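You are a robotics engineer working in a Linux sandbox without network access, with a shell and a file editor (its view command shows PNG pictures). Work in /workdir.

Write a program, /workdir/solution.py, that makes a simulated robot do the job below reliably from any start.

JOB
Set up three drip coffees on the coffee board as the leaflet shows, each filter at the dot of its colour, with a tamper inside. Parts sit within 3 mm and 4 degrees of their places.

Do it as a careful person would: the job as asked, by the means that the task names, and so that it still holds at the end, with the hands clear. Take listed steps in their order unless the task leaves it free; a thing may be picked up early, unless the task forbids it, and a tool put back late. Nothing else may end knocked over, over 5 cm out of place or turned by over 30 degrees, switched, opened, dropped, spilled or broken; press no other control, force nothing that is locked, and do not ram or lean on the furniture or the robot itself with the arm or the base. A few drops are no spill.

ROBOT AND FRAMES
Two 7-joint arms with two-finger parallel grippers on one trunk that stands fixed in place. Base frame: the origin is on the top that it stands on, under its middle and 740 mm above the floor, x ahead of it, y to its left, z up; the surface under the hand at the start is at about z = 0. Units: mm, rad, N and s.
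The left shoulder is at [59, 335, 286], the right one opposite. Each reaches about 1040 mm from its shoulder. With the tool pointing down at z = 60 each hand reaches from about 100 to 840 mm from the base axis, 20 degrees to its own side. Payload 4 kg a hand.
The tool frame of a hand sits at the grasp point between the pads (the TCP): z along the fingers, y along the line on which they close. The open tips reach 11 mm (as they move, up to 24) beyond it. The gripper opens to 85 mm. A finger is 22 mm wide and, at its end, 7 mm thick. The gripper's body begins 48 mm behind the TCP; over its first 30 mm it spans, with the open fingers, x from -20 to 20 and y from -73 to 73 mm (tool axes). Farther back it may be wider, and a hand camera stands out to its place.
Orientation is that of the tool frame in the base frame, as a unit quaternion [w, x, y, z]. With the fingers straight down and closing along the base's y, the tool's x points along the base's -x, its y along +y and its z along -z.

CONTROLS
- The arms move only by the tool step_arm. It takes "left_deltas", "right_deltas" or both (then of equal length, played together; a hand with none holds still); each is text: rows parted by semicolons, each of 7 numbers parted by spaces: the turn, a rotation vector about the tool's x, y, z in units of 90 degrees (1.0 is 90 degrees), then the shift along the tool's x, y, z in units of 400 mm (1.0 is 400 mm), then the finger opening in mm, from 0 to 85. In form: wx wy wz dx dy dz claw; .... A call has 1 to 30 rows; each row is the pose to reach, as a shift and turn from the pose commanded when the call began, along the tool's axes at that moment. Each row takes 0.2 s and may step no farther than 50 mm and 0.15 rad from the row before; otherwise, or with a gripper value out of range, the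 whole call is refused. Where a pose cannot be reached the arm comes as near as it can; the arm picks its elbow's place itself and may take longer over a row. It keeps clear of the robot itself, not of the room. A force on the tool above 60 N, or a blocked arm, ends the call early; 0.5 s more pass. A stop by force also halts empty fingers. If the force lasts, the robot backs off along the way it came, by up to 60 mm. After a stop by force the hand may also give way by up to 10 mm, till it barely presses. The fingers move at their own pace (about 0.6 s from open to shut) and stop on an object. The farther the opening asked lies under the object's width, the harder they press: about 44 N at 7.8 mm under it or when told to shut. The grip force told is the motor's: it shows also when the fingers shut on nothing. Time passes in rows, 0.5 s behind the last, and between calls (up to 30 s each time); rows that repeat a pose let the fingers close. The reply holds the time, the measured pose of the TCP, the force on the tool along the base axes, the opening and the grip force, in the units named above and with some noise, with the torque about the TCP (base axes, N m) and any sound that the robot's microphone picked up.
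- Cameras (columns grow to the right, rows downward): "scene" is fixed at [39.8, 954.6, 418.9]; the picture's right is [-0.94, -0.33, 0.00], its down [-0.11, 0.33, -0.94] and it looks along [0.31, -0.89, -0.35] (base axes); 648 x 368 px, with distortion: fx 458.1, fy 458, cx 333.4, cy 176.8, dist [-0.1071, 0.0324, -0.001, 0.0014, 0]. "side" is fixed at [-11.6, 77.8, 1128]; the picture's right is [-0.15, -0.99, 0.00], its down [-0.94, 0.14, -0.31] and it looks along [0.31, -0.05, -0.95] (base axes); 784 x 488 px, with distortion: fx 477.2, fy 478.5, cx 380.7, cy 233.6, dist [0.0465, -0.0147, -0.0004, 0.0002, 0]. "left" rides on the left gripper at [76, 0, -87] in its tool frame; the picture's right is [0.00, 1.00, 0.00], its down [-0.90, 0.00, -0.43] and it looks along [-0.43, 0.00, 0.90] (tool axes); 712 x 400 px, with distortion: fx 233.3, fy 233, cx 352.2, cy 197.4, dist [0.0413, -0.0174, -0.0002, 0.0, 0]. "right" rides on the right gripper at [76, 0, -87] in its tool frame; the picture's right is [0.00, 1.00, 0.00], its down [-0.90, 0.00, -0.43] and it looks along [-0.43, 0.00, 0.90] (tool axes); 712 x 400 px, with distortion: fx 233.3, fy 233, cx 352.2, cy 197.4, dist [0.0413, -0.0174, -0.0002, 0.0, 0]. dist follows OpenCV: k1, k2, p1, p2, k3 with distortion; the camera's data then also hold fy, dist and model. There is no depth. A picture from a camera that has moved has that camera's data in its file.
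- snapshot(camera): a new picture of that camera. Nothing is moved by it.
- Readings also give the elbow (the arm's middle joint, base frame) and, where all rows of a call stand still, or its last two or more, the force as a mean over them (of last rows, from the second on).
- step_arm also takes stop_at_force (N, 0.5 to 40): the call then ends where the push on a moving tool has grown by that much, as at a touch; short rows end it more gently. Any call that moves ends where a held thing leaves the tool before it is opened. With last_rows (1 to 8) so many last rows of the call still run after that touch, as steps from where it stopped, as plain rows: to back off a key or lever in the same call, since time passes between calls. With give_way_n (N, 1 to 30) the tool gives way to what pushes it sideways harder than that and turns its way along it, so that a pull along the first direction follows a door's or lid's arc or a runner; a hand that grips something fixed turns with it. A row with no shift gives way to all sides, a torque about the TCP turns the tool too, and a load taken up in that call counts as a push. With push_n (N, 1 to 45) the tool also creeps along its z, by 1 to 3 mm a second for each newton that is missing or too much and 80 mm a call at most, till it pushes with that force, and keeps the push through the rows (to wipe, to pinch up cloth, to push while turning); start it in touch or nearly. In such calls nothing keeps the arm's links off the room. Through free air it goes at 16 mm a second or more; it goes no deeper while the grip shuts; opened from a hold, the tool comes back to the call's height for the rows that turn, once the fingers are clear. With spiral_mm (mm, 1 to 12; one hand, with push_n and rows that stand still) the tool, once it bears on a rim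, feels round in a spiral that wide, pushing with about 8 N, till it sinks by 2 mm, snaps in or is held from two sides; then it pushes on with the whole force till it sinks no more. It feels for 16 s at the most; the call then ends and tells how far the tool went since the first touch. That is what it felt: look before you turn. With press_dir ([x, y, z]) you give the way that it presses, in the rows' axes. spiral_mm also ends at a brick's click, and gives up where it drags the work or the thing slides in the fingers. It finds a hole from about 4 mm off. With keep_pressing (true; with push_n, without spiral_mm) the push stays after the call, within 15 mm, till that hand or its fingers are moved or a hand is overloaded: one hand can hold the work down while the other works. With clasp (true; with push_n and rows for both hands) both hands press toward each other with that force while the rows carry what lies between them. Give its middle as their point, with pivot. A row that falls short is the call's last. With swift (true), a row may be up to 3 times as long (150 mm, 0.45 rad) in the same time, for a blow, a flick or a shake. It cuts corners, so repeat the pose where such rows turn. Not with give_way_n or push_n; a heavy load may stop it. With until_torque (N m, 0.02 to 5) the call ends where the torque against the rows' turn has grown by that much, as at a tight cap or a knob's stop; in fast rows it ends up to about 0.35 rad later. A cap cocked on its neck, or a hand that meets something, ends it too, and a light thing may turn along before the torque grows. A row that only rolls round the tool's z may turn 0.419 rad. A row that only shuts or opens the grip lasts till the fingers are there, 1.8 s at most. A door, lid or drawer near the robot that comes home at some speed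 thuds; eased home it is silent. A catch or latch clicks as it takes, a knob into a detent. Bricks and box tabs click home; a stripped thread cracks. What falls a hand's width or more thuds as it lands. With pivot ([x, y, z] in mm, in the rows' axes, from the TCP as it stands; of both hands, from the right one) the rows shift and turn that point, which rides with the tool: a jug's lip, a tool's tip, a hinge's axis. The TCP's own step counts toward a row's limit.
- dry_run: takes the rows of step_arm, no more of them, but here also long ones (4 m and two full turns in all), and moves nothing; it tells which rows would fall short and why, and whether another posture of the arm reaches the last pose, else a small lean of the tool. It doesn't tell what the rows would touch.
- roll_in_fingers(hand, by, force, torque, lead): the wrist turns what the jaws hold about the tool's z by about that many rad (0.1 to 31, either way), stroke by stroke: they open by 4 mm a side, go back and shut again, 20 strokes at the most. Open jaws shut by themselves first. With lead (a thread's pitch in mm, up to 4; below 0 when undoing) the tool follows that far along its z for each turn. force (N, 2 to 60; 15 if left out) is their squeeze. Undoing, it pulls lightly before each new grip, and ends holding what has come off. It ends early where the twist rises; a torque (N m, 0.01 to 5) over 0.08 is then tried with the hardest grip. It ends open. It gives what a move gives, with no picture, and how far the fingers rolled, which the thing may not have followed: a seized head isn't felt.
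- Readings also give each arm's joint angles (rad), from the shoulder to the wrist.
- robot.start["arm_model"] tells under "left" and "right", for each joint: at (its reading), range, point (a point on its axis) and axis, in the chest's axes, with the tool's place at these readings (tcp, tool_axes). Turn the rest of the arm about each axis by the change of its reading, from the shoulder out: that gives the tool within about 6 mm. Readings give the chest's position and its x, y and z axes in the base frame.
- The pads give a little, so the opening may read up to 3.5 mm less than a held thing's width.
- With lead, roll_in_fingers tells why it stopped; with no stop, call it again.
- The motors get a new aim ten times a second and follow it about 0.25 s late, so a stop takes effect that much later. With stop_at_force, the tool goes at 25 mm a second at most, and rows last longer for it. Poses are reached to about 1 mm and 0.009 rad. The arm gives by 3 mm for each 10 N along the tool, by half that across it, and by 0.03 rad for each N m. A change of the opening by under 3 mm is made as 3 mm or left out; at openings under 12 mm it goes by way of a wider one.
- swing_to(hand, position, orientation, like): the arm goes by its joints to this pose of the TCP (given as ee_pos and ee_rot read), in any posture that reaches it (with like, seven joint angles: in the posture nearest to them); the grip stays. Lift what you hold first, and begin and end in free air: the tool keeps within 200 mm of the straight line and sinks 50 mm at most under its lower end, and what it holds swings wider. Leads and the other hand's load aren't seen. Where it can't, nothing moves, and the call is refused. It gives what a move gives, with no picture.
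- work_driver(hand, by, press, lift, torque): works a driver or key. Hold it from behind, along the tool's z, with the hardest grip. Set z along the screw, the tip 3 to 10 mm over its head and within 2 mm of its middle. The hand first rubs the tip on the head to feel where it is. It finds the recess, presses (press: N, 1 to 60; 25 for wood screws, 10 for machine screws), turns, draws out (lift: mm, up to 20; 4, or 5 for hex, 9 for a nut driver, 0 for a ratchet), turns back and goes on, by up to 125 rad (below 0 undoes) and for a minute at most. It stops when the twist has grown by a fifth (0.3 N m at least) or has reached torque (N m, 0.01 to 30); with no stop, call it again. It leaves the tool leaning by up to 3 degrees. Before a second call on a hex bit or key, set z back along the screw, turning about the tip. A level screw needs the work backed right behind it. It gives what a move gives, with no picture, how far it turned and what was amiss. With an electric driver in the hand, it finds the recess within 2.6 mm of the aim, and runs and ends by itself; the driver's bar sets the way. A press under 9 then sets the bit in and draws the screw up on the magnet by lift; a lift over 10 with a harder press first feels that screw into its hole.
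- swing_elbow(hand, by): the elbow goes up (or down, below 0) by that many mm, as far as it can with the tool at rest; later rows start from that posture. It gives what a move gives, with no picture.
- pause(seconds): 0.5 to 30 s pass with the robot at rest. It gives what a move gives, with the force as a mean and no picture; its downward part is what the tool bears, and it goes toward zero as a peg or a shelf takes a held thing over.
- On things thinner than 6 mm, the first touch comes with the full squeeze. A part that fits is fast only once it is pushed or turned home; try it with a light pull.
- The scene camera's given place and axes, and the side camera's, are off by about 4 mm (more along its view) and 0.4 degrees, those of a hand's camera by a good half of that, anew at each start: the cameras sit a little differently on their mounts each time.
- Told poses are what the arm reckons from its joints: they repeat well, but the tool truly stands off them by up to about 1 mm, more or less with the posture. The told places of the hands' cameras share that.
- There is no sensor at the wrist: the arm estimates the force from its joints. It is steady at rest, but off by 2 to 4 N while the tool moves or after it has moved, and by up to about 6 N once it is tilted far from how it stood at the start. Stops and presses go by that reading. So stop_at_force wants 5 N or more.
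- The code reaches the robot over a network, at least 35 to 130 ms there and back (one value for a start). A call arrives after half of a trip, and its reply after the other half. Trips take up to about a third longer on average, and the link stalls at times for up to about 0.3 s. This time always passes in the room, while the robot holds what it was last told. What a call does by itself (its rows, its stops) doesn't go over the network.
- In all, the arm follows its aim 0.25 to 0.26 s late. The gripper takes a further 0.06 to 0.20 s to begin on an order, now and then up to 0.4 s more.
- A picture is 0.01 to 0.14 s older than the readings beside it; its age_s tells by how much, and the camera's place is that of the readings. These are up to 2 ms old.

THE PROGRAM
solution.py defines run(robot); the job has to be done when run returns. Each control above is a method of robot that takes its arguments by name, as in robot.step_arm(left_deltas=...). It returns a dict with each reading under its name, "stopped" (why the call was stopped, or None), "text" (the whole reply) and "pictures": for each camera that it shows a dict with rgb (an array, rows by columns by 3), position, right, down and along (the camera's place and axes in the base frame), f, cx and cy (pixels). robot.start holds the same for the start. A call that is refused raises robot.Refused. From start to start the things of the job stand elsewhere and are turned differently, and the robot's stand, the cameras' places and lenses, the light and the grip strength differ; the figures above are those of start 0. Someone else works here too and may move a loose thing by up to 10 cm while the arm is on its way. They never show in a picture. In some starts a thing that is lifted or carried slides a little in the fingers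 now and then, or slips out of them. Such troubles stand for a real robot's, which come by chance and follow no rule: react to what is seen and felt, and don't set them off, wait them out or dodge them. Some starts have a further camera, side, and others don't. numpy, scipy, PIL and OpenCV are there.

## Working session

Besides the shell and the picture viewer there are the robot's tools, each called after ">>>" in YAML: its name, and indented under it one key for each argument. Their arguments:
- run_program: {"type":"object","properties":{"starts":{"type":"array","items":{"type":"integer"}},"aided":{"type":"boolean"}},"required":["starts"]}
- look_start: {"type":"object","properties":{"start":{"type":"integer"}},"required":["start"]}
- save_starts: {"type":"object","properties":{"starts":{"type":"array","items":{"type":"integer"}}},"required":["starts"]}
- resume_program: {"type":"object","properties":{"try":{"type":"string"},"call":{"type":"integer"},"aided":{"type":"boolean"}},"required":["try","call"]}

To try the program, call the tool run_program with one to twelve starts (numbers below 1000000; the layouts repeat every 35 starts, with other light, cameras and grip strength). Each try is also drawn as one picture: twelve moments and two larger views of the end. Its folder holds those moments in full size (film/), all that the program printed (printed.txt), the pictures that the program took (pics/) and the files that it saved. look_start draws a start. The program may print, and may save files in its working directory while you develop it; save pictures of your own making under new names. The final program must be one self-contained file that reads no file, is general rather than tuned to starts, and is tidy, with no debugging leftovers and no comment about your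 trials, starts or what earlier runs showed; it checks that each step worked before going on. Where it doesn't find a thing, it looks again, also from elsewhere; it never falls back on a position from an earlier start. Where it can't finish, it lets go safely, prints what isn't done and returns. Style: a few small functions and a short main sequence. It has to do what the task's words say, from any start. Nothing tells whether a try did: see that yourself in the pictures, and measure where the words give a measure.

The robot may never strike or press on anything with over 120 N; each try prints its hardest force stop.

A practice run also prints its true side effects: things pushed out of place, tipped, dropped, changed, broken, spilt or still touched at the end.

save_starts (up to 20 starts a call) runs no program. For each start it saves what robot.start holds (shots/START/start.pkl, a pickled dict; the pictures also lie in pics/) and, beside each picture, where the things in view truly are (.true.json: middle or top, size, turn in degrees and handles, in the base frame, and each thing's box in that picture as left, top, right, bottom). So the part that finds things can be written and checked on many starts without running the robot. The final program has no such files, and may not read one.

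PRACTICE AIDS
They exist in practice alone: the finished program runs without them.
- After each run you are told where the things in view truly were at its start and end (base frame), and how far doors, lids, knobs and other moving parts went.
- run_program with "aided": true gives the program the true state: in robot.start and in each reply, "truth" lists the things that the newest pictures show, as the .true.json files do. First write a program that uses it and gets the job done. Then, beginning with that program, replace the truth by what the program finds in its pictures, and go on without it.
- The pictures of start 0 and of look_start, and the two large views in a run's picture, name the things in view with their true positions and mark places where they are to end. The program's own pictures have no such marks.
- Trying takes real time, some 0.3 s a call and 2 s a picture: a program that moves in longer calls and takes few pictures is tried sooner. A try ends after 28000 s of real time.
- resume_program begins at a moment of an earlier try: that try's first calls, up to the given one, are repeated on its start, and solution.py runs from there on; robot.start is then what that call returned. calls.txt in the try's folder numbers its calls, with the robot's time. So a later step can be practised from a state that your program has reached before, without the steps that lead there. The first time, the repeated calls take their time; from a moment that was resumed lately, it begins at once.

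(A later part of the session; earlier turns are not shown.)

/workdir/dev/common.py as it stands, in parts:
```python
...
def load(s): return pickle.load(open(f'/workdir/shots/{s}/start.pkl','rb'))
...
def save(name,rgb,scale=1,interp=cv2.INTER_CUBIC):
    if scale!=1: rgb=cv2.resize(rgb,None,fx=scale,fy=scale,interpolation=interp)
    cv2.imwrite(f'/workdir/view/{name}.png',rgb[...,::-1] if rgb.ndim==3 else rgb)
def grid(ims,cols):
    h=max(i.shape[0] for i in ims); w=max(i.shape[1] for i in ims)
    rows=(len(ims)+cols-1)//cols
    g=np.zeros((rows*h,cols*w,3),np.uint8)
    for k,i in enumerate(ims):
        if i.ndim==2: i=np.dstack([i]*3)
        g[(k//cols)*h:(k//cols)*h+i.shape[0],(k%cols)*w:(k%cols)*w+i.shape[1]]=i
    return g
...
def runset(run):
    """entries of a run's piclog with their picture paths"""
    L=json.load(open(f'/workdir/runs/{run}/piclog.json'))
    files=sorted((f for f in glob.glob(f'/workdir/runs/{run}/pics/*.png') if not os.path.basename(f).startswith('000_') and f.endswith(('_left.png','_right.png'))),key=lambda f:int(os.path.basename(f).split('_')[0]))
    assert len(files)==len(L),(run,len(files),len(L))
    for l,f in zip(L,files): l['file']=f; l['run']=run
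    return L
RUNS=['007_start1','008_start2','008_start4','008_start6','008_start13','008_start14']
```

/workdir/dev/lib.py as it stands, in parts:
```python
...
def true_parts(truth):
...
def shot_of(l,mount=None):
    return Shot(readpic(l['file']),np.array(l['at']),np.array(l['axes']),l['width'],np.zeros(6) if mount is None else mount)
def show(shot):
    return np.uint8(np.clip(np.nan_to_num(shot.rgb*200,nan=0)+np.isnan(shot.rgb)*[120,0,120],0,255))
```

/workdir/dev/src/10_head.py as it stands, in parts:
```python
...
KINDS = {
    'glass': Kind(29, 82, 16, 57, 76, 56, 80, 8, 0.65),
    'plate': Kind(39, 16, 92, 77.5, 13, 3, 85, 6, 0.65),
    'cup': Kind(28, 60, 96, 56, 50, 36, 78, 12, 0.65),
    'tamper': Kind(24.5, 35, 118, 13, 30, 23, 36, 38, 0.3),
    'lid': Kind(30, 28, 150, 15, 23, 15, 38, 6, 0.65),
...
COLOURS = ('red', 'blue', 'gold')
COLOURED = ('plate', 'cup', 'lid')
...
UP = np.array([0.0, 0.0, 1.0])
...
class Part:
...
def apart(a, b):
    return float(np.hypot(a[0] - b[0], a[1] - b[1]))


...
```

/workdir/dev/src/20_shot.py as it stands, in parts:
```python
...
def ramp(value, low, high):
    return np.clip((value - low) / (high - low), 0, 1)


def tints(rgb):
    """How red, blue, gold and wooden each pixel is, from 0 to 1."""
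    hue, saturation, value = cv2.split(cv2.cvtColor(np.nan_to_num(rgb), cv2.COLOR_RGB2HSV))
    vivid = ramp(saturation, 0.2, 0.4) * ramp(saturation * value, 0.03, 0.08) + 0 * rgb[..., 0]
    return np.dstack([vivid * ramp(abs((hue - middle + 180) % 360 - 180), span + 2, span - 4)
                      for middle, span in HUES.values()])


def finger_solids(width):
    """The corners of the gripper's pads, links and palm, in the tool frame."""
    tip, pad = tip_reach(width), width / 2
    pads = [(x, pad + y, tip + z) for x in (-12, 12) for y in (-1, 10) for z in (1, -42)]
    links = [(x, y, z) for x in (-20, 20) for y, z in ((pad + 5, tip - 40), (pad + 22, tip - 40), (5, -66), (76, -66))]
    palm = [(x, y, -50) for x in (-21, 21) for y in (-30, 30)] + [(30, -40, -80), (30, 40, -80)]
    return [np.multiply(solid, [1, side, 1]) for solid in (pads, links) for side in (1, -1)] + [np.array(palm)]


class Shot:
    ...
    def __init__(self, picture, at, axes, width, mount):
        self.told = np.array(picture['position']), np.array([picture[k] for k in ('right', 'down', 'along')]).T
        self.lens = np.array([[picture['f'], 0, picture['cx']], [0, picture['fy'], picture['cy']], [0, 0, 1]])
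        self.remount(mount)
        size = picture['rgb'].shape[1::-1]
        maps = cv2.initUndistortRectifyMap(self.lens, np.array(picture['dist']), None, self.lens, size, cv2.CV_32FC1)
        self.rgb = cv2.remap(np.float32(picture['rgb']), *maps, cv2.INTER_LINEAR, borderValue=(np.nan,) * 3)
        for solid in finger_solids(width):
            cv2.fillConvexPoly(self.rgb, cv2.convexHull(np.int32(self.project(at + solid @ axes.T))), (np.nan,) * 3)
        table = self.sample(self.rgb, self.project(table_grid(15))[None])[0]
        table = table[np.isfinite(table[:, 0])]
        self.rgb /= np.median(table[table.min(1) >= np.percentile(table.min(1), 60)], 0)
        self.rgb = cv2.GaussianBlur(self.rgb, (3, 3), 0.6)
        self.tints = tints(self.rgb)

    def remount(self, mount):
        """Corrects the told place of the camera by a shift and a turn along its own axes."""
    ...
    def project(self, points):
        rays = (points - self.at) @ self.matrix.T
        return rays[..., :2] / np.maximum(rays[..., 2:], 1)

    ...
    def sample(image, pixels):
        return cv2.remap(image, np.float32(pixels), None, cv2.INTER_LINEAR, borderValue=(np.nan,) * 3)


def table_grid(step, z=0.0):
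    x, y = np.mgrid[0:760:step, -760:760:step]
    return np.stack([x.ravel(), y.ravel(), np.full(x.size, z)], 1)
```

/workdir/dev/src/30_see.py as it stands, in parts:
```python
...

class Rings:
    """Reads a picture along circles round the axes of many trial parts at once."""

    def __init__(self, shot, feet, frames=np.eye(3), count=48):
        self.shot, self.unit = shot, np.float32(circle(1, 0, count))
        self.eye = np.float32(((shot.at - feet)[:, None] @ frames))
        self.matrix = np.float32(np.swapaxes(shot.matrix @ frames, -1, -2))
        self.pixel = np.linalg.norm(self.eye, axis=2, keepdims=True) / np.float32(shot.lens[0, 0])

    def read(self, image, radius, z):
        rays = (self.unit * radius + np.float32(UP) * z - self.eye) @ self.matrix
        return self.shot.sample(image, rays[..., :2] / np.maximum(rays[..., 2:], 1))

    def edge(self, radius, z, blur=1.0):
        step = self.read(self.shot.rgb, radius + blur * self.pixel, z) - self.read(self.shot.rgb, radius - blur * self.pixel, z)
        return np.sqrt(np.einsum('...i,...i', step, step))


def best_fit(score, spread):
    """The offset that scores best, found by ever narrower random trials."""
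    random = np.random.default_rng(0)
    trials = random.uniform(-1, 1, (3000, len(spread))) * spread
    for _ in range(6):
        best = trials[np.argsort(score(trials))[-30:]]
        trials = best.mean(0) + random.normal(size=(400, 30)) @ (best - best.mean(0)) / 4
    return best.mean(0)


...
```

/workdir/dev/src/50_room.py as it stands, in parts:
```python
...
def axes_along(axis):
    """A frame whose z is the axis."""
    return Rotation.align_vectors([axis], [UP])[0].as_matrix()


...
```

View /workdir/view/a.png

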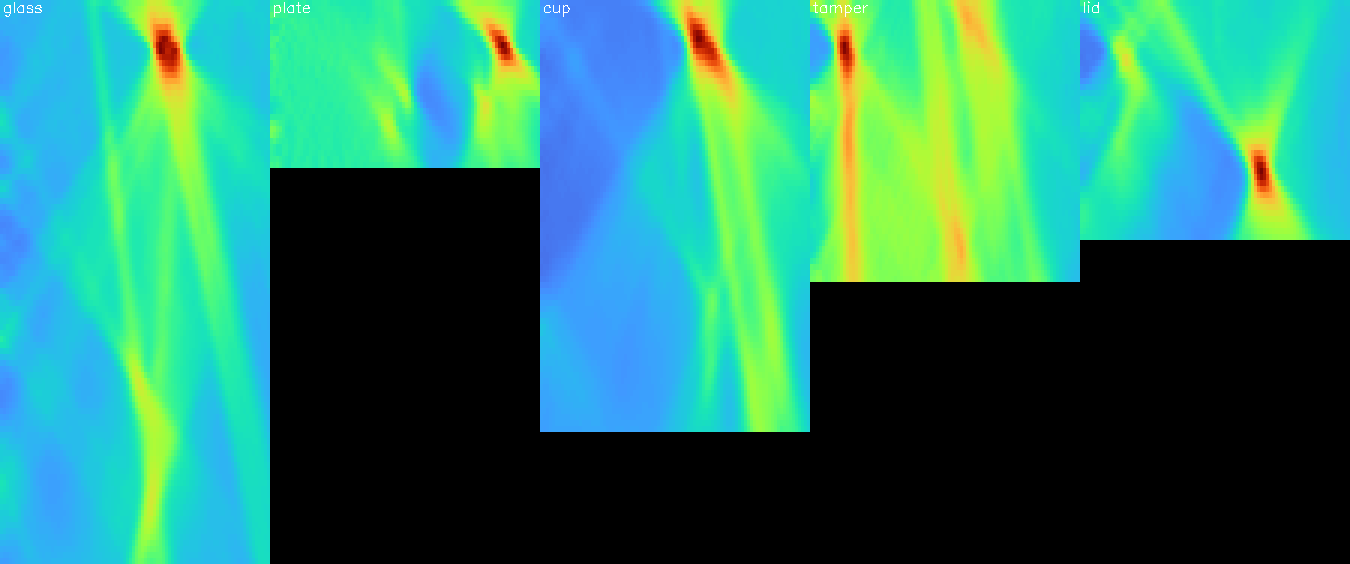

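```bash
cd /workdir/dev; cat > t_crop.py <<'EOF'
from lib import *
M=pickle.load(open('mounts.pkl','rb'))
def crop(s,p,half=42,n=230):
    k=KINDS[p.kind]; c=p.foot+UP*k.height/2; uv=s.project(c); h=half*233/np.linalg.norm(c-s.at)
    A=np.array([[n/2/h,0,n/2-uv[0]*n/2/h],[0,n/2/h,n/2-uv[1]*n/2/h]])
    return cv2.warpAffine(show(s),A,(n,n),flags=cv2.INTER_CUBIC),A
if __name__=='__main__':
  ims=[]
  for r in RUNS[:4]:
    L=runset(r)
    for tag,i in (('far',0),('near',0),('near',2),('view',1),('hover',0),('check',1)):
        l=[l for l in L if l['tag']==tag and l['info']['kind']=='tamper'][i]
        s=shot_of(l,M[r,l['hand']]); p=min((p for p in true_parts(l['truth']) if p.kind=='tamper'),key=lambda p:np.linalg.norm(p.foot-l['at']))
        ims.append(crop(s,p)[0])
  save('a',grid(ims,6))
EOF
python3 t_crop.py
```

```text
(no output)
```

View /workdir/view/a.png

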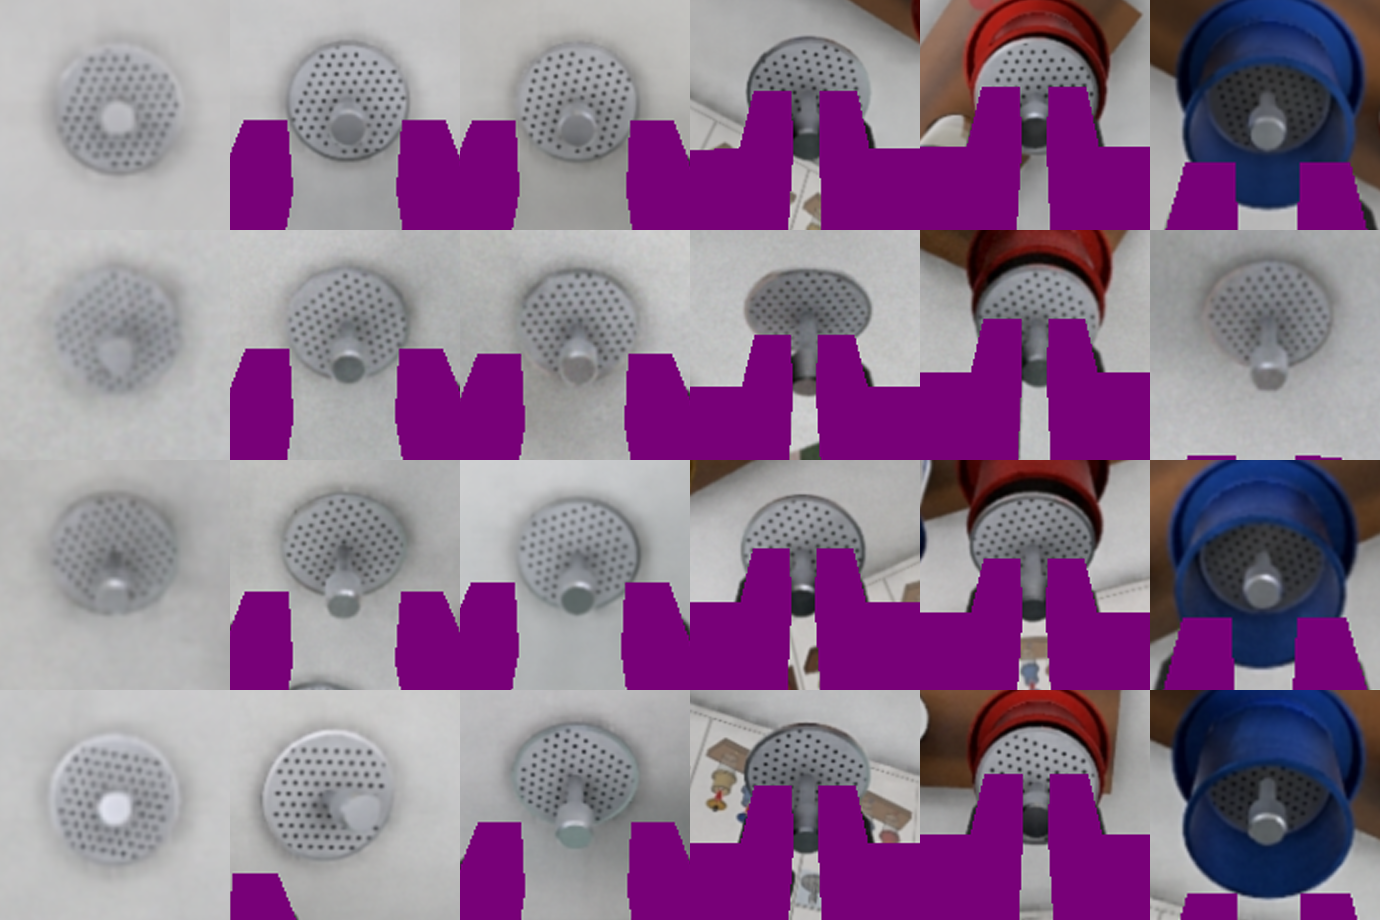

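```bash
cd /workdir/dev; cat > t_prof2.py <<'EOF'
from lib import *
from scipy.ndimage import maximum_filter
M=pickle.load(open('mounts.pkl','rb'))
TOP={'glass':[(26.6,81),(29,81)],'plate':[(38.7,16)],'cup':[(26.5,60),(28,60)],'lid':[(30,7.3)],'tamper':[(24.5,3),(6.3,35)]}
acc={}
for r in RUNS[:4]:
    for l in runset(r):
        if l['tag'] not in ('near','view','check','hover'): continue
        s=shot_of(l,M[r,l['hand']])
        for p in true_parts(l['truth']):
            k=KINDS[p.kind]
            if p.kind!=l['info']['kind']: continue
            if np.linalg.norm(p.foot+UP*k.height-l['at'])>70 or p.tilt>0: continue
            if p.kind=='tamper' and l['tag']=='check': continue
            f=p.foot+best_fit(lambda d: sum(np.nansum(np.sqrt(Rings(s,p.foot+d).edge(a,b)),1) for a,b in TOP[p.kind]),[1.2,1.2,0])
            R=Rings(s,f[None])
            rs=np.arange(0,45,.25); zs=np.arange(-4,k.height+8,.5)
            rr,zz=np.meshgrid(rs,zs)
            E=np.sqrt(R.edge(np.float32(rr.reshape(-1,1,1)),np.float32(zz.reshape(-1,1,1)),0.8))
            e=R.eye[0,0,:2]; facing=R.unit[:,:2]@e/np.linalg.norm(e)
            for side,m in (('near',facing>0.35),('far',facing<=0.35)):
                a=acc.setdefault((side,p.kind),[0,0,0])
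                a[0]=a[0]+np.nansum(E[:,m],1).reshape(rr.shape); a[1]=a[1]+np.isfinite(E[:,m]).sum(1).reshape(rr.shape); a[2]+=1
ims=[]
for k,(s,n,c) in sorted(acc.items()):
    m=s/np.maximum(n,1); pk=np.argwhere((maximum_filter(m,5)==m)&(n>0.3*n.max()))
    pk=sorted(pk,key=lambda p:-m[tuple(p)])[:6]
    print(k,c,[(p[1]*.25,p[0]*.5-4,round(float(m[tuple(p)]),2)) for p in map(lambda p:tuple(map(int,p)),pk)])
    im=cv2.applyColorMap(np.uint8(255*m/m.max()),cv2.COLORMAP_TURBO)[::-1,:,::-1]
    im=cv2.resize(im,None,fx=1.5,fy=3,interpolation=cv2.INTER_NEAREST); cv2.putText(im,' '.join(k),(2,12),0,.5,(255,255,255)); ims.append(im)
save('a',grid(ims,5))
EOF
python3 t_prof2.py
```

```text
Traceback (most recent call last):
  File "/workdir/dev/t_prof2.py", line 19, in <module>
    E=np.sqrt(R.edge(np.float32(rr.reshape(-1,1,1)),np.float32(zz.reshape(-1,1,1)),0.8))
              ~~~~~~^^^^^^^^^^^^^^^^^^^^^^^^^^^^^^^^^^^^^^^^^^^^^^^^^^^^^^^^^^^^^^^^^^^
  File "SRC", line 159, in edge
    step = self.read(self.shot.rgb, radius + blur * self.pixel, z) - self.read(self.shot.rgb, radius - blur * self.pixel, z)
           ~~~~~~~~~^^^^^^^^^^^^^^^^^^^^^^^^^^^^^^^^^^^^^^^^^^^^^^
  File "SRC", line 156, in read
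    return self.shot.sample(image, rays[..., :2] / np.maximum(rays[..., 2:], 1))
           ~~~~~~~~~~~~~~~~^^^^^^^^^^^^^^^^^^^^^^^^^^^^^^^^^^^^^^^^^^^^^^^^^^^^^
  File "SRC", line 137, in sample
    return cv2.remap(image, np.float32(pixels), None, cv2.INTER_LINEAR, borderValue=(np.nan,) * 3)
           ~~~~~~~~~^^^^^^^^^^^^^^^^^^^^^^^^^^^^^^^^^^^^^^^^^^^^^^^^^^^^^^^^^^^^^^^^^^^^^^^^^^^^^^
cv2.error: OpenCV(4.12.0) /io/opencv/modules/imgproc/src/imgwarp.cpp:1713: error: (-215:Assertion failed) dst.cols < SHRT_MAX && dst.rows < SHRT_MAX && src.cols < SHRT_MAX && src.rows < SHRT_MAX in function 'remap'
```

View /workdir/view/a.png

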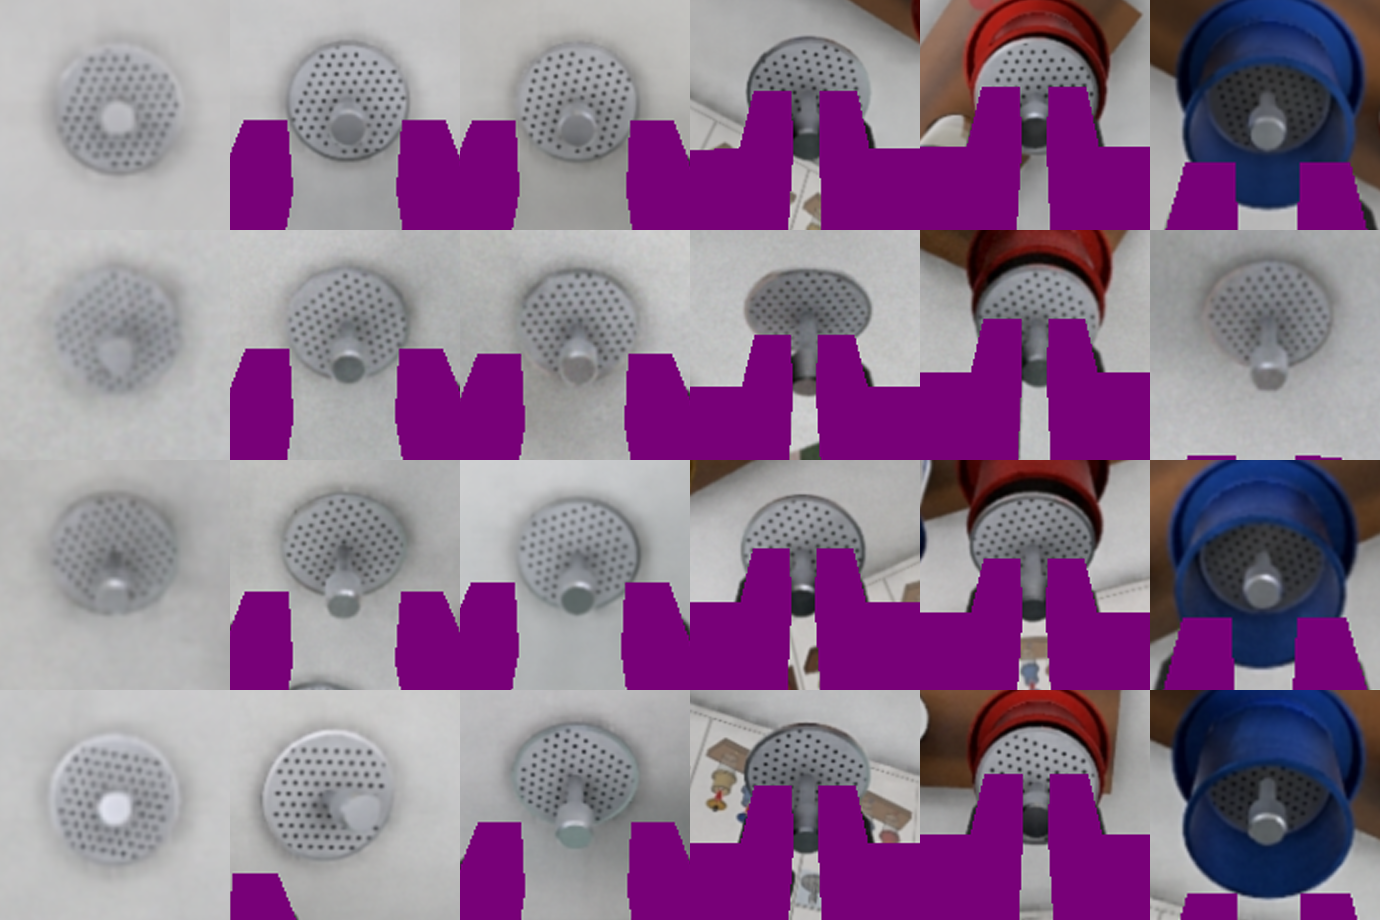

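```bash
cd /workdir/dev; sed -i 's/rs=np.arange(0,45,.25)/rs=np.arange(0,42,.25)/' t_prof2.py; python3 t_prof2.py
```

```text
('far', 'cup') 47 [(28.0, 59.5, 0.77), (28.0, 18.0, 0.25), (34.25, 6.5, 0.2), (37.0, 2.0, 0.19), (39.0, 5.5, 0.19), (36.25, -3.0, 0.19)]
('far', 'glass') 43 [(26.75, 81.0, 0.8), (28.75, 81.0, 0.74), (23.25, 25.0, 0.4), (25.5, 20.5, 0.37), (27.5, 42.0, 0.27), (16.25, 89.5, 0.26)]
('far', 'lid') 39 [(29.75, 7.5, 0.71), (7.5, 25.5, 0.38), (22.0, 20.0, 0.32), (23.25, 18.0, 0.32), (14.0, 35.0, 0.27), (5.75, 35.5, 0.27)]
('far', 'plate') 36 [(38.25, 16.5, 0.65), (19.5, 2.5, 0.32), (22.25, 8.0, 0.3), (0.5, 2.0, 0.29), (34.75, 8.0, 0.26), (40.25, 0.5, 0.24)]
('far', 'tamper') 32 [(5.75, 35.0, 0.45), (24.5, 3.0, 0.38), (11.75, 27.5, 0.33), (2.25, 25.0, 0.32), (0.0, 28.0, 0.32), (18.0, -3.0, 0.3)]
('near', 'cup') 47 [(26.0, 59.5, 0.56), (28.75, 60.5, 0.47), (28.25, 15.5, 0.41), (27.75, 4.0, 0.41), (38.5, -4.0, 0.29), (38.5, 0.5, 0.29)]
('near', 'glass') 43 [(26.75, 81.5, 0.93), (28.75, 80.5, 0.9), (28.75, 85.5, 0.69), (24.25, 2.5, 0.64), (26.25, 28.0, 0.44), (28.25, 56.5, 0.42)]
('near', 'lid') 39 [(30.0, 7.0, 0.57), (8.0, 27.0, 0.35), (7.0, 14.5, 0.32), (8.0, 31.0, 0.3), (33.0, 6.5, 0.24), (2.75, 22.5, 0.24)]
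('near', 'plate') 36 [(38.75, 16.0, 0.57), (0.75, 2.0, 0.29), (20.0, 5.0, 0.28), (22.5, 12.0, 0.26), (22.5, 14.0, 0.26), (21.75, 17.5, 0.25)]
('near', 'tamper') 32 [(24.25, 2.0, 0.53), (4.75, 34.5, 0.45), (2.0, 30.5, 0.41), (22.75, 4.0, 0.38), (21.25, 41.0, 0.36), (21.5, 42.5, 0.36)]
```

```bash
cd /workdir/dev; cat > t_marks.py <<'EOF'
from lib import *
M=pickle.load(open('mounts.pkl','rb'))
ims=[]
for r,i in (('008_start2',16),('008_start13',16),('008_start14',21),('008_start4',9)):
    l=runset(r)[i]; s=shot_of(l,M[r,l['hand']])
    g=np.nan_to_num(s.rgb.mean(2),nan=1)
    close=cv2.morphologyEx(g,cv2.MORPH_CLOSE,np.ones((7,7))); line=1-g/np.maximum(close,0.1)
    b=cv2.GaussianBlur(g,(0,0),0.8)
    act=np.hypot(cv2.Sobel(b,-1,1,0),cv2.Sobel(b,-1,0,1))/8
    print(r,np.percentile(act,[25,50]),np.percentile(line,[25,50]))
    milk=(s.rgb[...,0]+s.rgb[...,1])/2-s.rgb[...,2]
    ims+=[np.uint8(np.clip(np.dstack([line*4,np.nan_to_num(milk)*4,0*g]),0,1)*255)[:300],np.uint8(np.clip(act*30,0,1)*255)[:300]]
save('a',grid(ims,2))
EOF
python3 t_marks.py
```

```text
008_start2 [0.00016242 0.00363237] [0.         0.00237948]
008_start13 [0.0002405  0.00285978] [0.         0.00047451]
008_start14 [0.0004071  0.00174453] [0. 0.]
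008_start4 [0.00025678 0.00248139] [0.        0.0006583]
```

View /workdir/view/a.png

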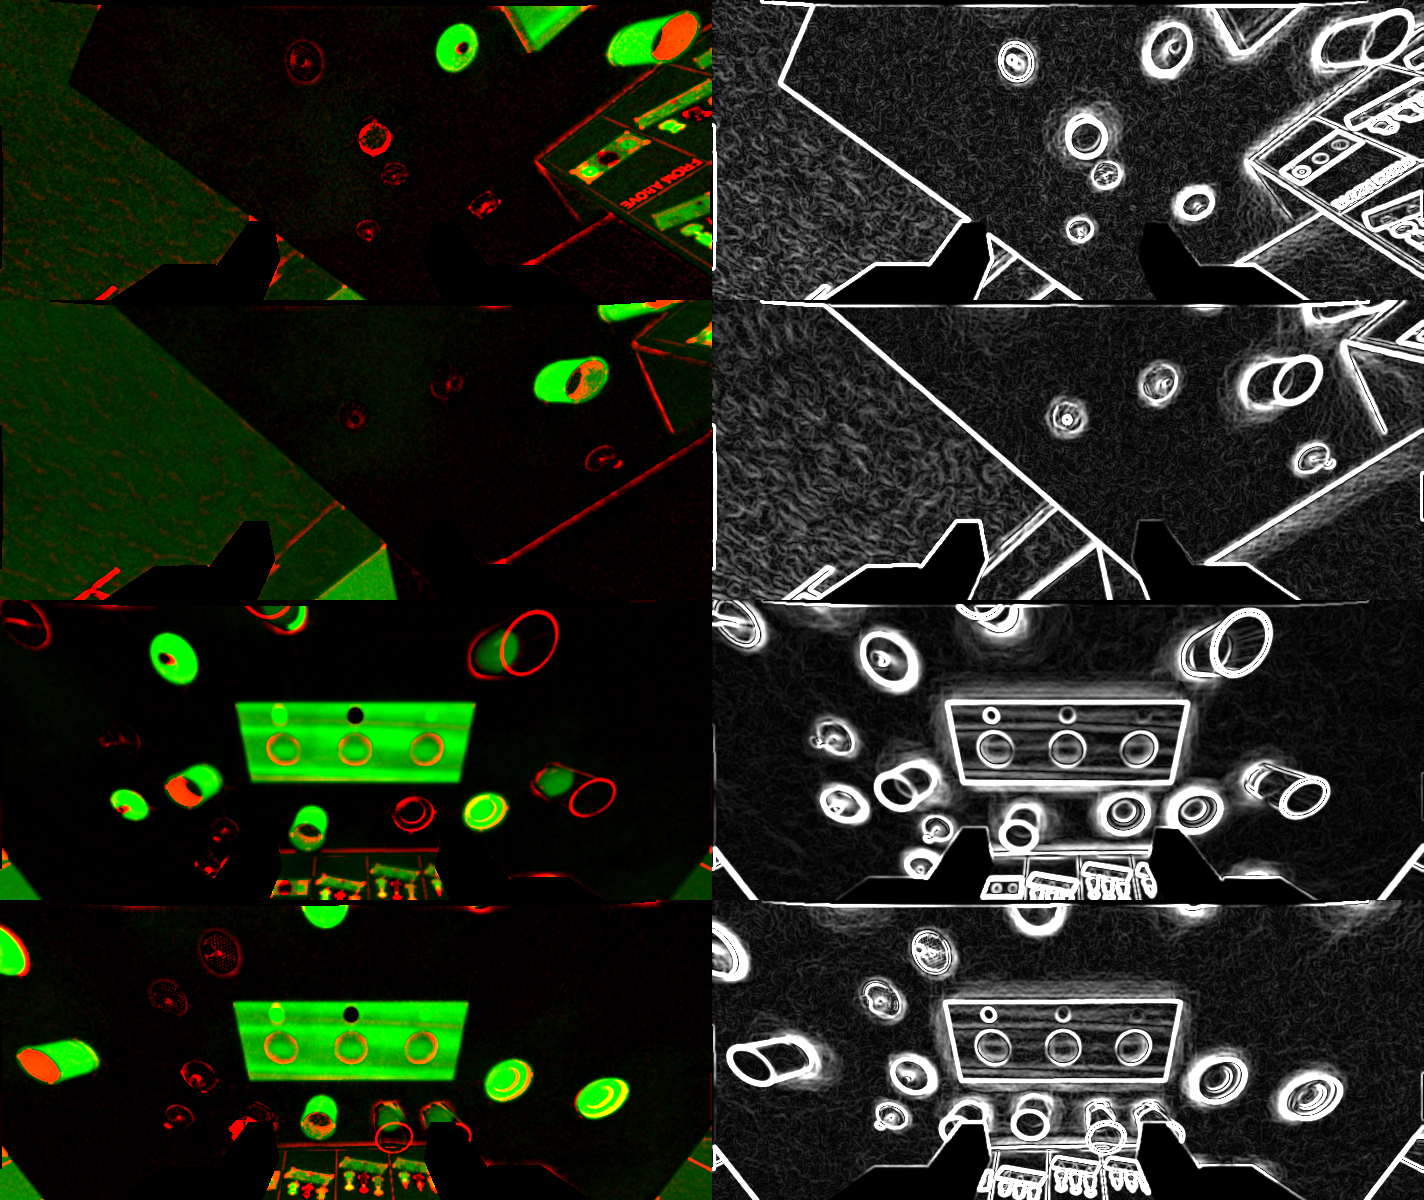

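```bash
cd /workdir/dev; python3 - <<'EOF'
s=open('src/20_shot.py').read()
s=s.replace("""        self.tints = tints(self.rgb)
""","""        self.tints = tints(self.rgb)
        self.marks = marks(self.rgb)
""")
s=s.replace('''def finger_solids''','''def marks(rgb):
    """How far each pixel is dark, on a dark line, milky and on an edge, from 0 to 1."""
    grey = np.nan_to_num(rgb.mean(2), nan=1)
    line = 1 - grey / cv2.morphologyEx(grey + 0.02, cv2.MORPH_CLOSE, np.ones((9, 9)))
    yellow = rgb[..., :2].mean(2) - rgb[..., 2]
    milk = ramp(yellow, 0.02, 0.07) * ramp(rgb[..., 2], 0.45, 0.6)
    edge = cv2.blur(np.hypot(*np.gradient(cv2.GaussianBlur(grey, (0, 0), 0.8))), (3, 3))
    return np.dstack([ramp(rgb.max(2), 0.65, 0.45), ramp(line, 0.05, 0.15), milk, ramp(edge, 0.005, 0.012)]) + 0 * rgb[..., :1]


def finger_solids''')
s=s.replace("borderValue=(np.nan,) * 3)\n\n\ndef table_grid","borderValue=(np.nan,) * 4)\n\n\ndef table_grid")
open('src/20_shot.py','w').write(s)
s=open('src/30_see.py').read()
s=s.replace('''def best_fit(''','''    def mean(self, image, radius, z):
        """The mean over the part of the circle that is in view; NaN if that is under two thirds."""
        values = self.read(image, radius, z)
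        seen = np.isfinite(values[..., 0]).sum(1)[:, None]
        return np.nansum(values, 1) / np.where(seen > 0.66 * len(self.unit), seen, np.nan)

    def outline(self, kind, blur=1.0):
        """How strong the picture's edges are along the edges of the trial parts."""
        total = 0
        for radius, z, side in EDGES[kind]:
            facing = (self.eye @ self.unit.T)[:, 0] - radius
            strength = np.sqrt(self.edge(radius, z, blur))
            seen = np.isfinite(strength) & (side * facing >= 0)
            total += np.where(seen, strength - 0.15, 0).mean(1)
        return total

    def likeness(self, kind):
        """How much the trial parts look like this kind, from 0 to 1, for each of its colours."""
        def tint(radius, z):
            return self.mean(self.shot.tints, radius, z)[:, :3]

        def mark(name, radius, z):
            return self.mean(self.shot.marks, radius, z)[:, [MARKS.index(name)]]

        def plain(radius, z):
            return 1 - self.mean(self.shot.tints, radius, z).sum(1, keepdims=True).clip(0, 1)
        cues = {
            'glass': lambda: (mark('line', 27.75, 81), ramp(mark('milk', 15, 25), 0, 0.6), 1 - mark('dark', 18, 81) / 2,
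                              1 - mark('line', 20, 81)),
            'plate': lambda: (tint(35, 15), tint(24, 9), 1 - tint(45, 15), ramp(mark('edge', 39, 16), 0.3, 0.9)),
            'cup': lambda: (mark('dark', 21, 60), mark('dark', 10, 60), ramp(tint(26.5, 60), 0, 0.5), plain(35, 60) ** 0.5,
                            1 - mark('dark', 33, 60) / 2, ramp(mark('edge', 28, 60), 0.3, 0.9)),
            'tamper': lambda: (mark('edge', 24, 3), ramp(mark('edge', 12, 3), 0, 0.5), plain(18, 3), 1 - mark('milk', 15, 3),
                               ramp(mark('edge', 39, 0), 1, 0.4), 1 - mark('dark', 18, 3), 1 - mark('dark', 36, 0)),
            'lid': lambda: (ramp(tint(25, 8), 0.3, 0.8), ramp(tint(16, 10), 0.2, 0.6), 1 - tint(36, 7), plain(3, 27),
                            ramp(mark('edge', 30, 7), 0.3, 0.9)),
            'tin': lambda: (mark('edge', 42, 100), plain(34, 100), 1 - mark('edge', 30, 100), 1 - mark('edge', 15, 100),
                            ramp(1 - plain(42, 50), 0, 0.2)),
        }[kind]()
        return np.nan_to_num(np.prod(np.broadcast_arrays(*cues), 0))


def measure(shots, part, spread):
    """The part with its edges fitted to the pictures; spread bounds the shift and the lean."""
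    def poses(offsets):
        return part.foot + offsets[:, :3], Rotation.from_rotvec(offsets[:, 3:] @ np.eye(2, 3)).as_matrix() @ frame
    frame = axes_along(part.axis)
    feet, frames = poses(best_fit(lambda o: sum(Rings(s, *poses(o)).outline(part.kind) for s in shots), spread)[None])
    return replace(part, foot=feet[0], axis=frames[0, :, 2])


def detect(shot, kind, spots):
    """The upright parts of this kind that the picture shows at any of the spots, best first."""
    pixels = shot.project(spots + UP * KINDS[kind].height / 2)
    spots = spots[np.isfinite(shot.sample(shot.rgb, pixels[:, None])[:, 0, 0])]
    scores = Rings(shot, spots, count=16).likeness(kind) if len(spots) else np.zeros((1, 1))
    found = []
    for _ in range(6):
        index, colour = np.unravel_index(scores.argmax(), scores.shape)
        if scores[index, colour] < 0.15:
            break
        part = measure([shot], Part(kind, COLOURS[colour] if kind in COLOURED else None, spots[index]), [5, 5, 0, 0, 0])
        part.score = Rings(shot, part.foot[None]).likeness(kind)[0, colour]
        part.coarse = scores[index, colour]  # DEV
        scores[np.linalg.norm(spots - spots[index], axis=1) < 45] = 0
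        found.append(part)
    return sorted(found, key=lambda p: -p.score)


def best_fit(''')
s=s.replace("\n\n\n    def mean","\n\n    def mean")
s=s.replace("class Rings:",'''ALL, NEAR, FAR = 0, 1, -1
EDGES = {  # radius, height and the side of the part on which the edge shows
    'glass': [(26.75, 81, ALL), (28.75, 81, ALL), (23.25, 25, ALL), (24.2, 2, NEAR)],
    'plate': [(38.6, 16, ALL), (22.25, 8, FAR), (37, 6, NEAR)],
    'cup': [(28, 59.7, FAR), (26.2, 59.7, NEAR), (28.5, 59.7, NEAR), (27.7, 4.5, NEAR)],
    'tamper': [(24.4, 2.5, ALL), (5.75, 35, ALL)],
    'lid': [(29.9, 7.3, ALL), (7.5, 26, ALL)],
    'tin': [(42.5, 100, ALL)],
}
MARKS = ('dark', 'line', 'milk', 'edge')


class Rings:''')
open('src/30_see.py','w').write(s)
EOF
cat > t_det.py <<'EOF'
from lib import *
import time
from multiprocessing import Pool
M=pickle.load(open('mounts.pkl','rb'))
def work(a):
    l,tp=a; cv2.setNumThreads(1)
    s=shot_of(l,M[l['run'],l['hand']]); g=table_grid(4); g=g[np.linalg.norm(g[:,:2]-s.at[:2],axis=1)<380]
    out=[]; t=time.time()
    for kind in KINDS:
        D=detect(s,kind,g)
        for p in D:
            q=min((q for q in tp if q.kind==kind and q.colour==p.colour),key=lambda q:apart(p.foot,q.foot),default=None)
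            out.append(dict(file=l['file'],run=l['run'],kind=kind,colour=p.colour,score=p.score,coarse=p.coarse,foot=p.foot,err=apart(p.foot,q.foot) if q else 999,true=q and tuple(q.foot),off=apart(p.foot,s.at),uv=s.project(p.foot+UP*KINDS[kind].height/2),tag=l['tag']))
    return out,time.time()-t
def layout(L):
    tp={}
    for l in L:
        if l['tag'] in('survey','calib','leaflet'):
            for p in true_parts(l['truth']): tp[p.kind,p.colour,tuple(p.foot)]=p
    return list(tp.values())
if __name__=='__main__':
    jobs=[]; T={}
    for r in RUNS:
        L=runset(r); T[r]=tp=layout(L); jobs+=[(l,tp) for l in L if l['tag']=='survey']
    R=Pool(2).map(work,jobs); print('time/pic',np.mean([t for _,t in R]))
    D=[d for o,_ in R for d in o]; pickle.dump((D,{r:[(p.kind,p.colour,tuple(p.foot)) for p in tp] for r,tp in T.items()}),open('det.pkl','wb'))
EOF
cat > t_det_rep.py <<'EOF'
from common import *
np.set_printoptions(suppress=True,precision=2,linewidth=200)
D,T=pickle.load(open('det.pkl','rb'))
ims=[]
for kind in ['glass','plate','cup','tamper','lid','tin']:
    d=[x for x in D if x['kind']==kind]; good=[x for x in d if x['err']<8]; bad=sorted([x for x in d if x['err']>=8],key=lambda x:-x['score'])
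    best=sorted((sorted([x['score'] for x in good if x['run']==r and x['true']==f]+[0,0])[::-1][:2],r,tuple(map(int,f[:2]))) for r in T for k,c,f in T[r] if k==kind)
    print(kind,'n',len(good),'score pct',np.percentile([x['score'] for x in good],[5,25,50]),'err',np.percentile([x['err'] for x in good],[50,90,100]),'\n  weakest',[(np.array(b).round(2).tolist(),r[4:],f) for b,r,f in best[:3]],'\n  false',len(bad),np.array([x['score'] for x in bad[:10]]),[int(x['err']) for x in bad[:10]])
    for x in (bad+[None]*10)[:10]:
        im=np.zeros((140,140,3),np.uint8)
        if x:
            im=cv2.resize(cv2.getRectSubPix(cv2.imread(x['file'])[...,::-1].copy(),(80,80),tuple(map(float,x['uv']))),(140,140)); cv2.putText(im,f"{kind} {x['score']:.2f}",(2,12),0,.45,(255,0,255))
        ims.append(im)
save('a',grid(ims,10))
EOF
export OMP_NUM_THREADS=1 OPENBLAS_NUM_THREADS=1; time python3 t_det.py && python3 t_det_rep.py
```

```text
time/pic 1.1342123434657143
glass n 64 score pct [0.   0.63 0.77] err [2.08 3.68 5.31] 
  weakest [([0.72, 0.66], 'start13', (341, 385)), ([0.77, 0.72], 'start1', (460, 402)), ([0.86, 0.75], 'start4', (92, 118))] 
  false 138 [0.46 0.42 0.37 0.34 0.31 0.3  0.29 0.28 0.26 0.26] [196, 180, 215, 146, 276, 173, 183, 90, 164, 266]
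plate n 70 score pct [0.66 0.94 1.  ] err [1.05 1.77 3.16] 
  weakest [([0.81, 0.0], 'start2', (174, 348)), ([0.87, 0.86], 'start6', (348, 337)), ([0.92, 0.9], 'start4', (387, 393))] 
  false 109 [0.57 0.57 0.55 0.53 0.5  0.49 0.49 0.48 0.46 0.45] [947, 723, 435, 710, 499, 471, 796, 809, 493, 12]
cup n 73 score pct [0.   0.84 0.86] err [1.34 2.71 7.94] 
  weakest [([0.86, 0.86], 'start2', (226, -14)), ([0.87, 0.86], 'start6', (413, -427)), ([0.87, 0.86], 'start6', (169, 40))] 
  false 86 [0.5  0.47 0.39 0.36 0.34 0.33 0.33 0.32 0.3  0.28] [146, 11, 34, 215, 169, 434, 238, 472, 456, 753]
tamper n 63 score pct [0.89 0.97 0.99] err [1.29 3.12 7.31] 
  weakest [([0.96, 0.93], 'start6', (671, -189)), ([0.98, 0.95], 'start13', (279, -416)), ([0.99, 0.99], 'start13', (643, -155))] 
  false 441 [0.93 0.91 0.84 0.82 0.81 0.81 0.78 0.78 0.78 0.77] [13, 11, 295, 122, 610, 312, 323, 317, 143, 211]
lid n 74 score pct [0.73 0.95 0.99] err [1.22 2.46 6.43] 
  weakest [([0.95, 0.93], 'start13', (96, -13)), ([0.99, 0.98], 'start4', (108, -83)), ([0.99, 0.9], 'start14', (588, -92))] 
  false 90 [0.86 0.74 0.7  0.69 0.67 0.64 0.64 0.61 0.6  0.58] [139, 458, 272, 295, 268, 263, 116, 115, 122, 418]
tin n 11 score pct [0.75 0.8  0.84] err [2.74 4.03 4.82] 
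  weakest [([0.72, 0.0], 'start14', (650, 600)), ([0.77, 0.0], 'start1', (650, 600)), ([0.84, 0.79], 'start6', (650, 500))] 
  false 417 [0.63 0.61 0.54 0.52 0.52 0.51 0.5  0.5  0.5  0.5 ] [564, 674, 490, 407, 603, 456, 583, 476, 420, 437]
real	0m54.245s
user	1m39.741s
sys	0m0.333s
```

View /workdir/view/a.png

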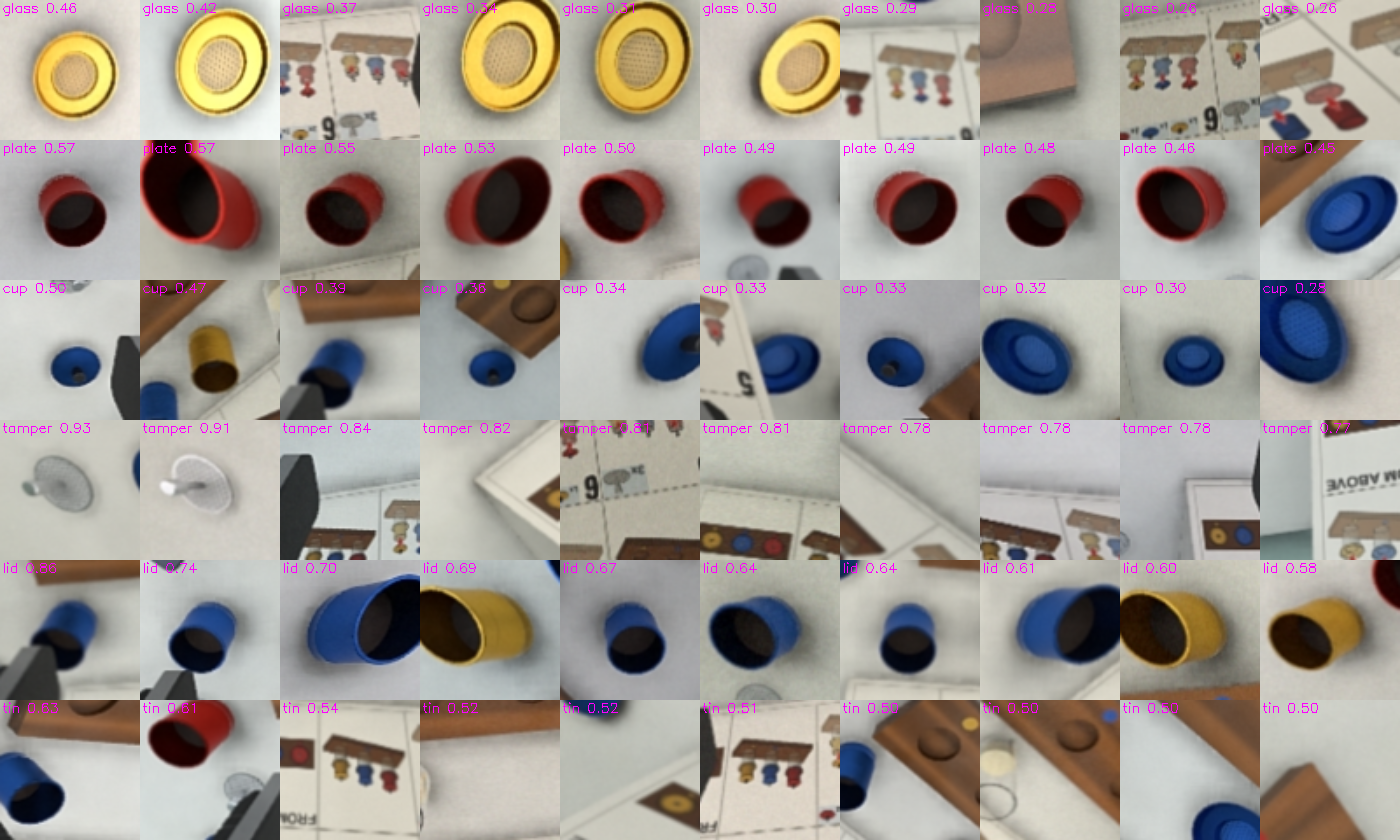

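```bash
cd /workdir/dev; python3 - <<'EOF'
s=open('src/30_see.py').read()
a=s.index("    def read(self"); b=s.index("    def mean(self")
s=s[:a]+'''    def read(self, image, radius, z, along=0):
        points = self.unit * radius + np.float32(np.cross(UP, self.unit)) * along + np.float32(UP) * z
        rays = (points - self.eye) @ self.matrix
        return self.shot.sample(image, rays[..., :2] / np.maximum(rays[..., 2:], 1))

    def edge(self, radius, z, form=STEP):
        """By how much the picture changes more across the circle than along it."""
        def change(out, along):
            step = (self.read(self.shot.rgb, radius + out, z, along) - self.read(self.shot.rgb, radius - out, z, -along))
            return np.sqrt(np.einsum('...i,...i', step, step))
        if form == LINE:
            inner, middle, outer = (self.read(self.shot.rgb, radius + k * (0.8 + 1.5 * self.pixel), z).sum(2) for k in (-1, 0, 1))
            return np.maximum(np.minimum(inner, outer) - middle, 0)
        return np.maximum(change(self.pixel, 0) - change(0, self.pixel), 0)

'''+s[b:]
a=s.index("    def outline(self"); b=s.index("    def likeness(self")
s=s[:a]+'''    def outline(self, kind):
        """How strong the picture's edges are along the edges of the trial parts."""
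        total = 0
        for radius, z, form in EDGES[kind]:
            facing = (self.eye @ self.unit.T)[:, 0] > radius
            strength = np.sqrt(self.edge(radius, z, form) + 0.01) - 0.15
            total += np.nansum(strength * {NEAR: facing, FAR: ~facing}.get(form, 1), 1)
        return total / len(self.unit)

    def roundness(self, kind):
        """The share of the trial parts' rims that lies on an edge."""
        radius, z, form = EDGES[kind][0]
        strength = np.fmax.reduce([self.edge(radius + k * self.pixel, z, form) for k in (-1, 0, 1)])
        return np.nanmean(ramp(strength, 0.3 * KINDS[kind].contrast, KINDS[kind].contrast), 1)

'''+s[b:]
s=s.replace("ALL, NEAR, FAR = 0, 1, -1","STEP, LINE, NEAR, FAR = 'step', 'dark line', 'step on the near side', 'step on the far side'").replace(", ALL)",", STEP)").replace("(26.75, 81, STEP), (28.75, 81, STEP)","(27.75, 81, LINE)")
s=s.replace("[5, 5, 0, 0, 0])\n        part.score = Rings(shot, part.foot[None]).likeness(kind)[0, colour]","[9, 9, 0, 0, 0])\n        rings = Rings(shot, part.foot[None])\n        part.score = rings.likeness(kind)[0, colour]\n        part.round = rings.roundness(kind)[0]")
s=s.replace("KINDS[kind].contrast","CONTRAST[kind]").replace("MARKS = (","CONTRAST = dict(glass=.15, plate=.12, cup=.08, tamper=.025, lid=.12, tin=.05)\nMARKS = (")
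s=s.replace("'cup': [(28, 59.7, FAR), (26.2, 59.7, NEAR), (28.5, 59.7, NEAR), (27.7, 4.5, NEAR)]","'cup': [(26.2, 59.7, NEAR), (28, 59.7, FAR), (27.7, 4.5, NEAR)]")
open('src/30_see.py','w').write(s)
s=open('t_det.py').read()
s=s.replace("score=p.score,","score=p.score*p.round**2,like=p.score,round=p.round,")
open('t_det.py','w').write(s)
s=open('t_det_rep.py').read()
s=s.replace("'err',np","'round',np.percentile([x['round'] for x in good],[5,25,50]),'err',np").replace("[int(x['err']) for x in bad[:10]])","[int(x['err']) for x in bad[:10]],np.array([x['round'] for x in bad[:10]]))")
open('t_det_rep.py','w').write(s)
EOF
export OMP_NUM_THREADS=1 OPENBLAS_NUM_THREADS=1; time python3 t_det.py 2>&1 | grep -v -i "warn\|nanmean" | head; python3 t_det_rep.py
```

```text
time/pic 1.7171362610090346
glass n 64 score pct [0.   0.82 0.95] round [0.94 1.   1.  ] err [1.02 1.72 2.99] 
  weakest [([0.83, 0.0], 'start6', (172, 350)), ([0.87, 0.0], 'start2', (140, 185)), ([0.9, 0.0], 'start1', (132, 220))] 
  false 138 [0.18 0.17 0.17 0.16 0.12 0.12 0.11 0.11 0.07 0.06] [182, 199, 149, 177, 278, 107, 156, 212, 132, 258] [0.65 0.66 0.67 0.62 0.65 0.74 0.51 0.69 0.54 0.63]
plate n 72 score pct [0.   0.91 1.  ] round [1. 1. 1.] err [1.01 1.77 7.47] 
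  weakest [([0.81, 0.0], 'start2', (174, 348)), ([0.87, 0.86], 'start6', (348, 337)), ([0.92, 0.9], 'start4', (387, 393))] 
  false 107 [0.77 0.47 0.37 0.34 0.32 0.32 0.29 0.29 0.28 0.26] [8, 10, 947, 493, 710, 796, 435, 499, 16, 724] [1.   0.95 0.81 0.83 0.77 0.81 0.73 0.76 1.   0.69]
cup n 76 score pct [0.   0.84 0.86] round [1. 1. 1.] err [1.31 2.89 6.04] 
  weakest [([0.86, 0.86], 'start2', (226, -14)), ([0.87, 0.86], 'start6', (413, -427)), ([0.87, 0.86], 'start6', (169, 40))] 
  false 83 [0.37 0.33 0.32 0.32 0.26 0.25 0.23 0.22 0.22 0.2 ] [146, 214, 169, 238, 242, 222, 37, 219, 449, 251] [1.   1.   1.   1.   1.   1.   0.89 1.   1.   1.  ]
tamper n 65 score pct [0.14 0.9  0.96] round [0.94 0.97 1.  ] err [1.4  3.17 7.38] 
  weakest [([0.88, 0.85], 'start13', (279, -416)), ([0.93, 0.92], 'start2', (456, -554)), ([0.94, 0.89], 'start6', (671, -189))] 
  false 439 [0.5  0.47 0.43 0.42 0.42 0.39 0.38 0.37 0.34 0.33] [486, 302, 498, 597, 434, 602, 492, 322, 512, 457] [0.82 0.81 0.79 0.72 0.75 0.87 0.75 0.75 0.79 0.84]
lid n 74 score pct [0.78 0.96 0.99] round [1. 1. 1.] err [1.21 2.27 3.59] 
  weakest [([0.99, 0.89], 'start14', (588, -92)), ([0.99, 0.96], 'start13', (96, -13)), ([0.99, 0.98], 'start4', (108, -83))] 
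  false 90 [0.68 0.54 0.48 0.43 0.43 0.42 0.38 0.36 0.34 0.32] [139, 457, 267, 263, 273, 117, 295, 452, 466, 553] [0.89 0.85 0.86 0.82 0.83 0.83 0.76 0.81 0.79 0.76]
tin n 11 score pct [0.44 0.64 0.79] round [0.78 0.88 0.98] err [3.23 4.1  4.61] 
  weakest [([0.42, 0.0], 'start14', (650, 600)), ([0.46, 0.0], 'start1', (650, 600)), ([0.79, 0.67], 'start6', (650, 500))] 
  false 417 [0.19 0.19 0.19 0.17 0.16 0.15 0.15 0.15 0.14 0.14] [564, 569, 575, 447, 97, 490, 457, 180, 450, 396] [0.54 0.65 0.72 0.62 0.62 0.53 0.58 0.65 0.71 0.59]
real	1m20.709s
user	2m28.333s
sys	0m0.439s
```

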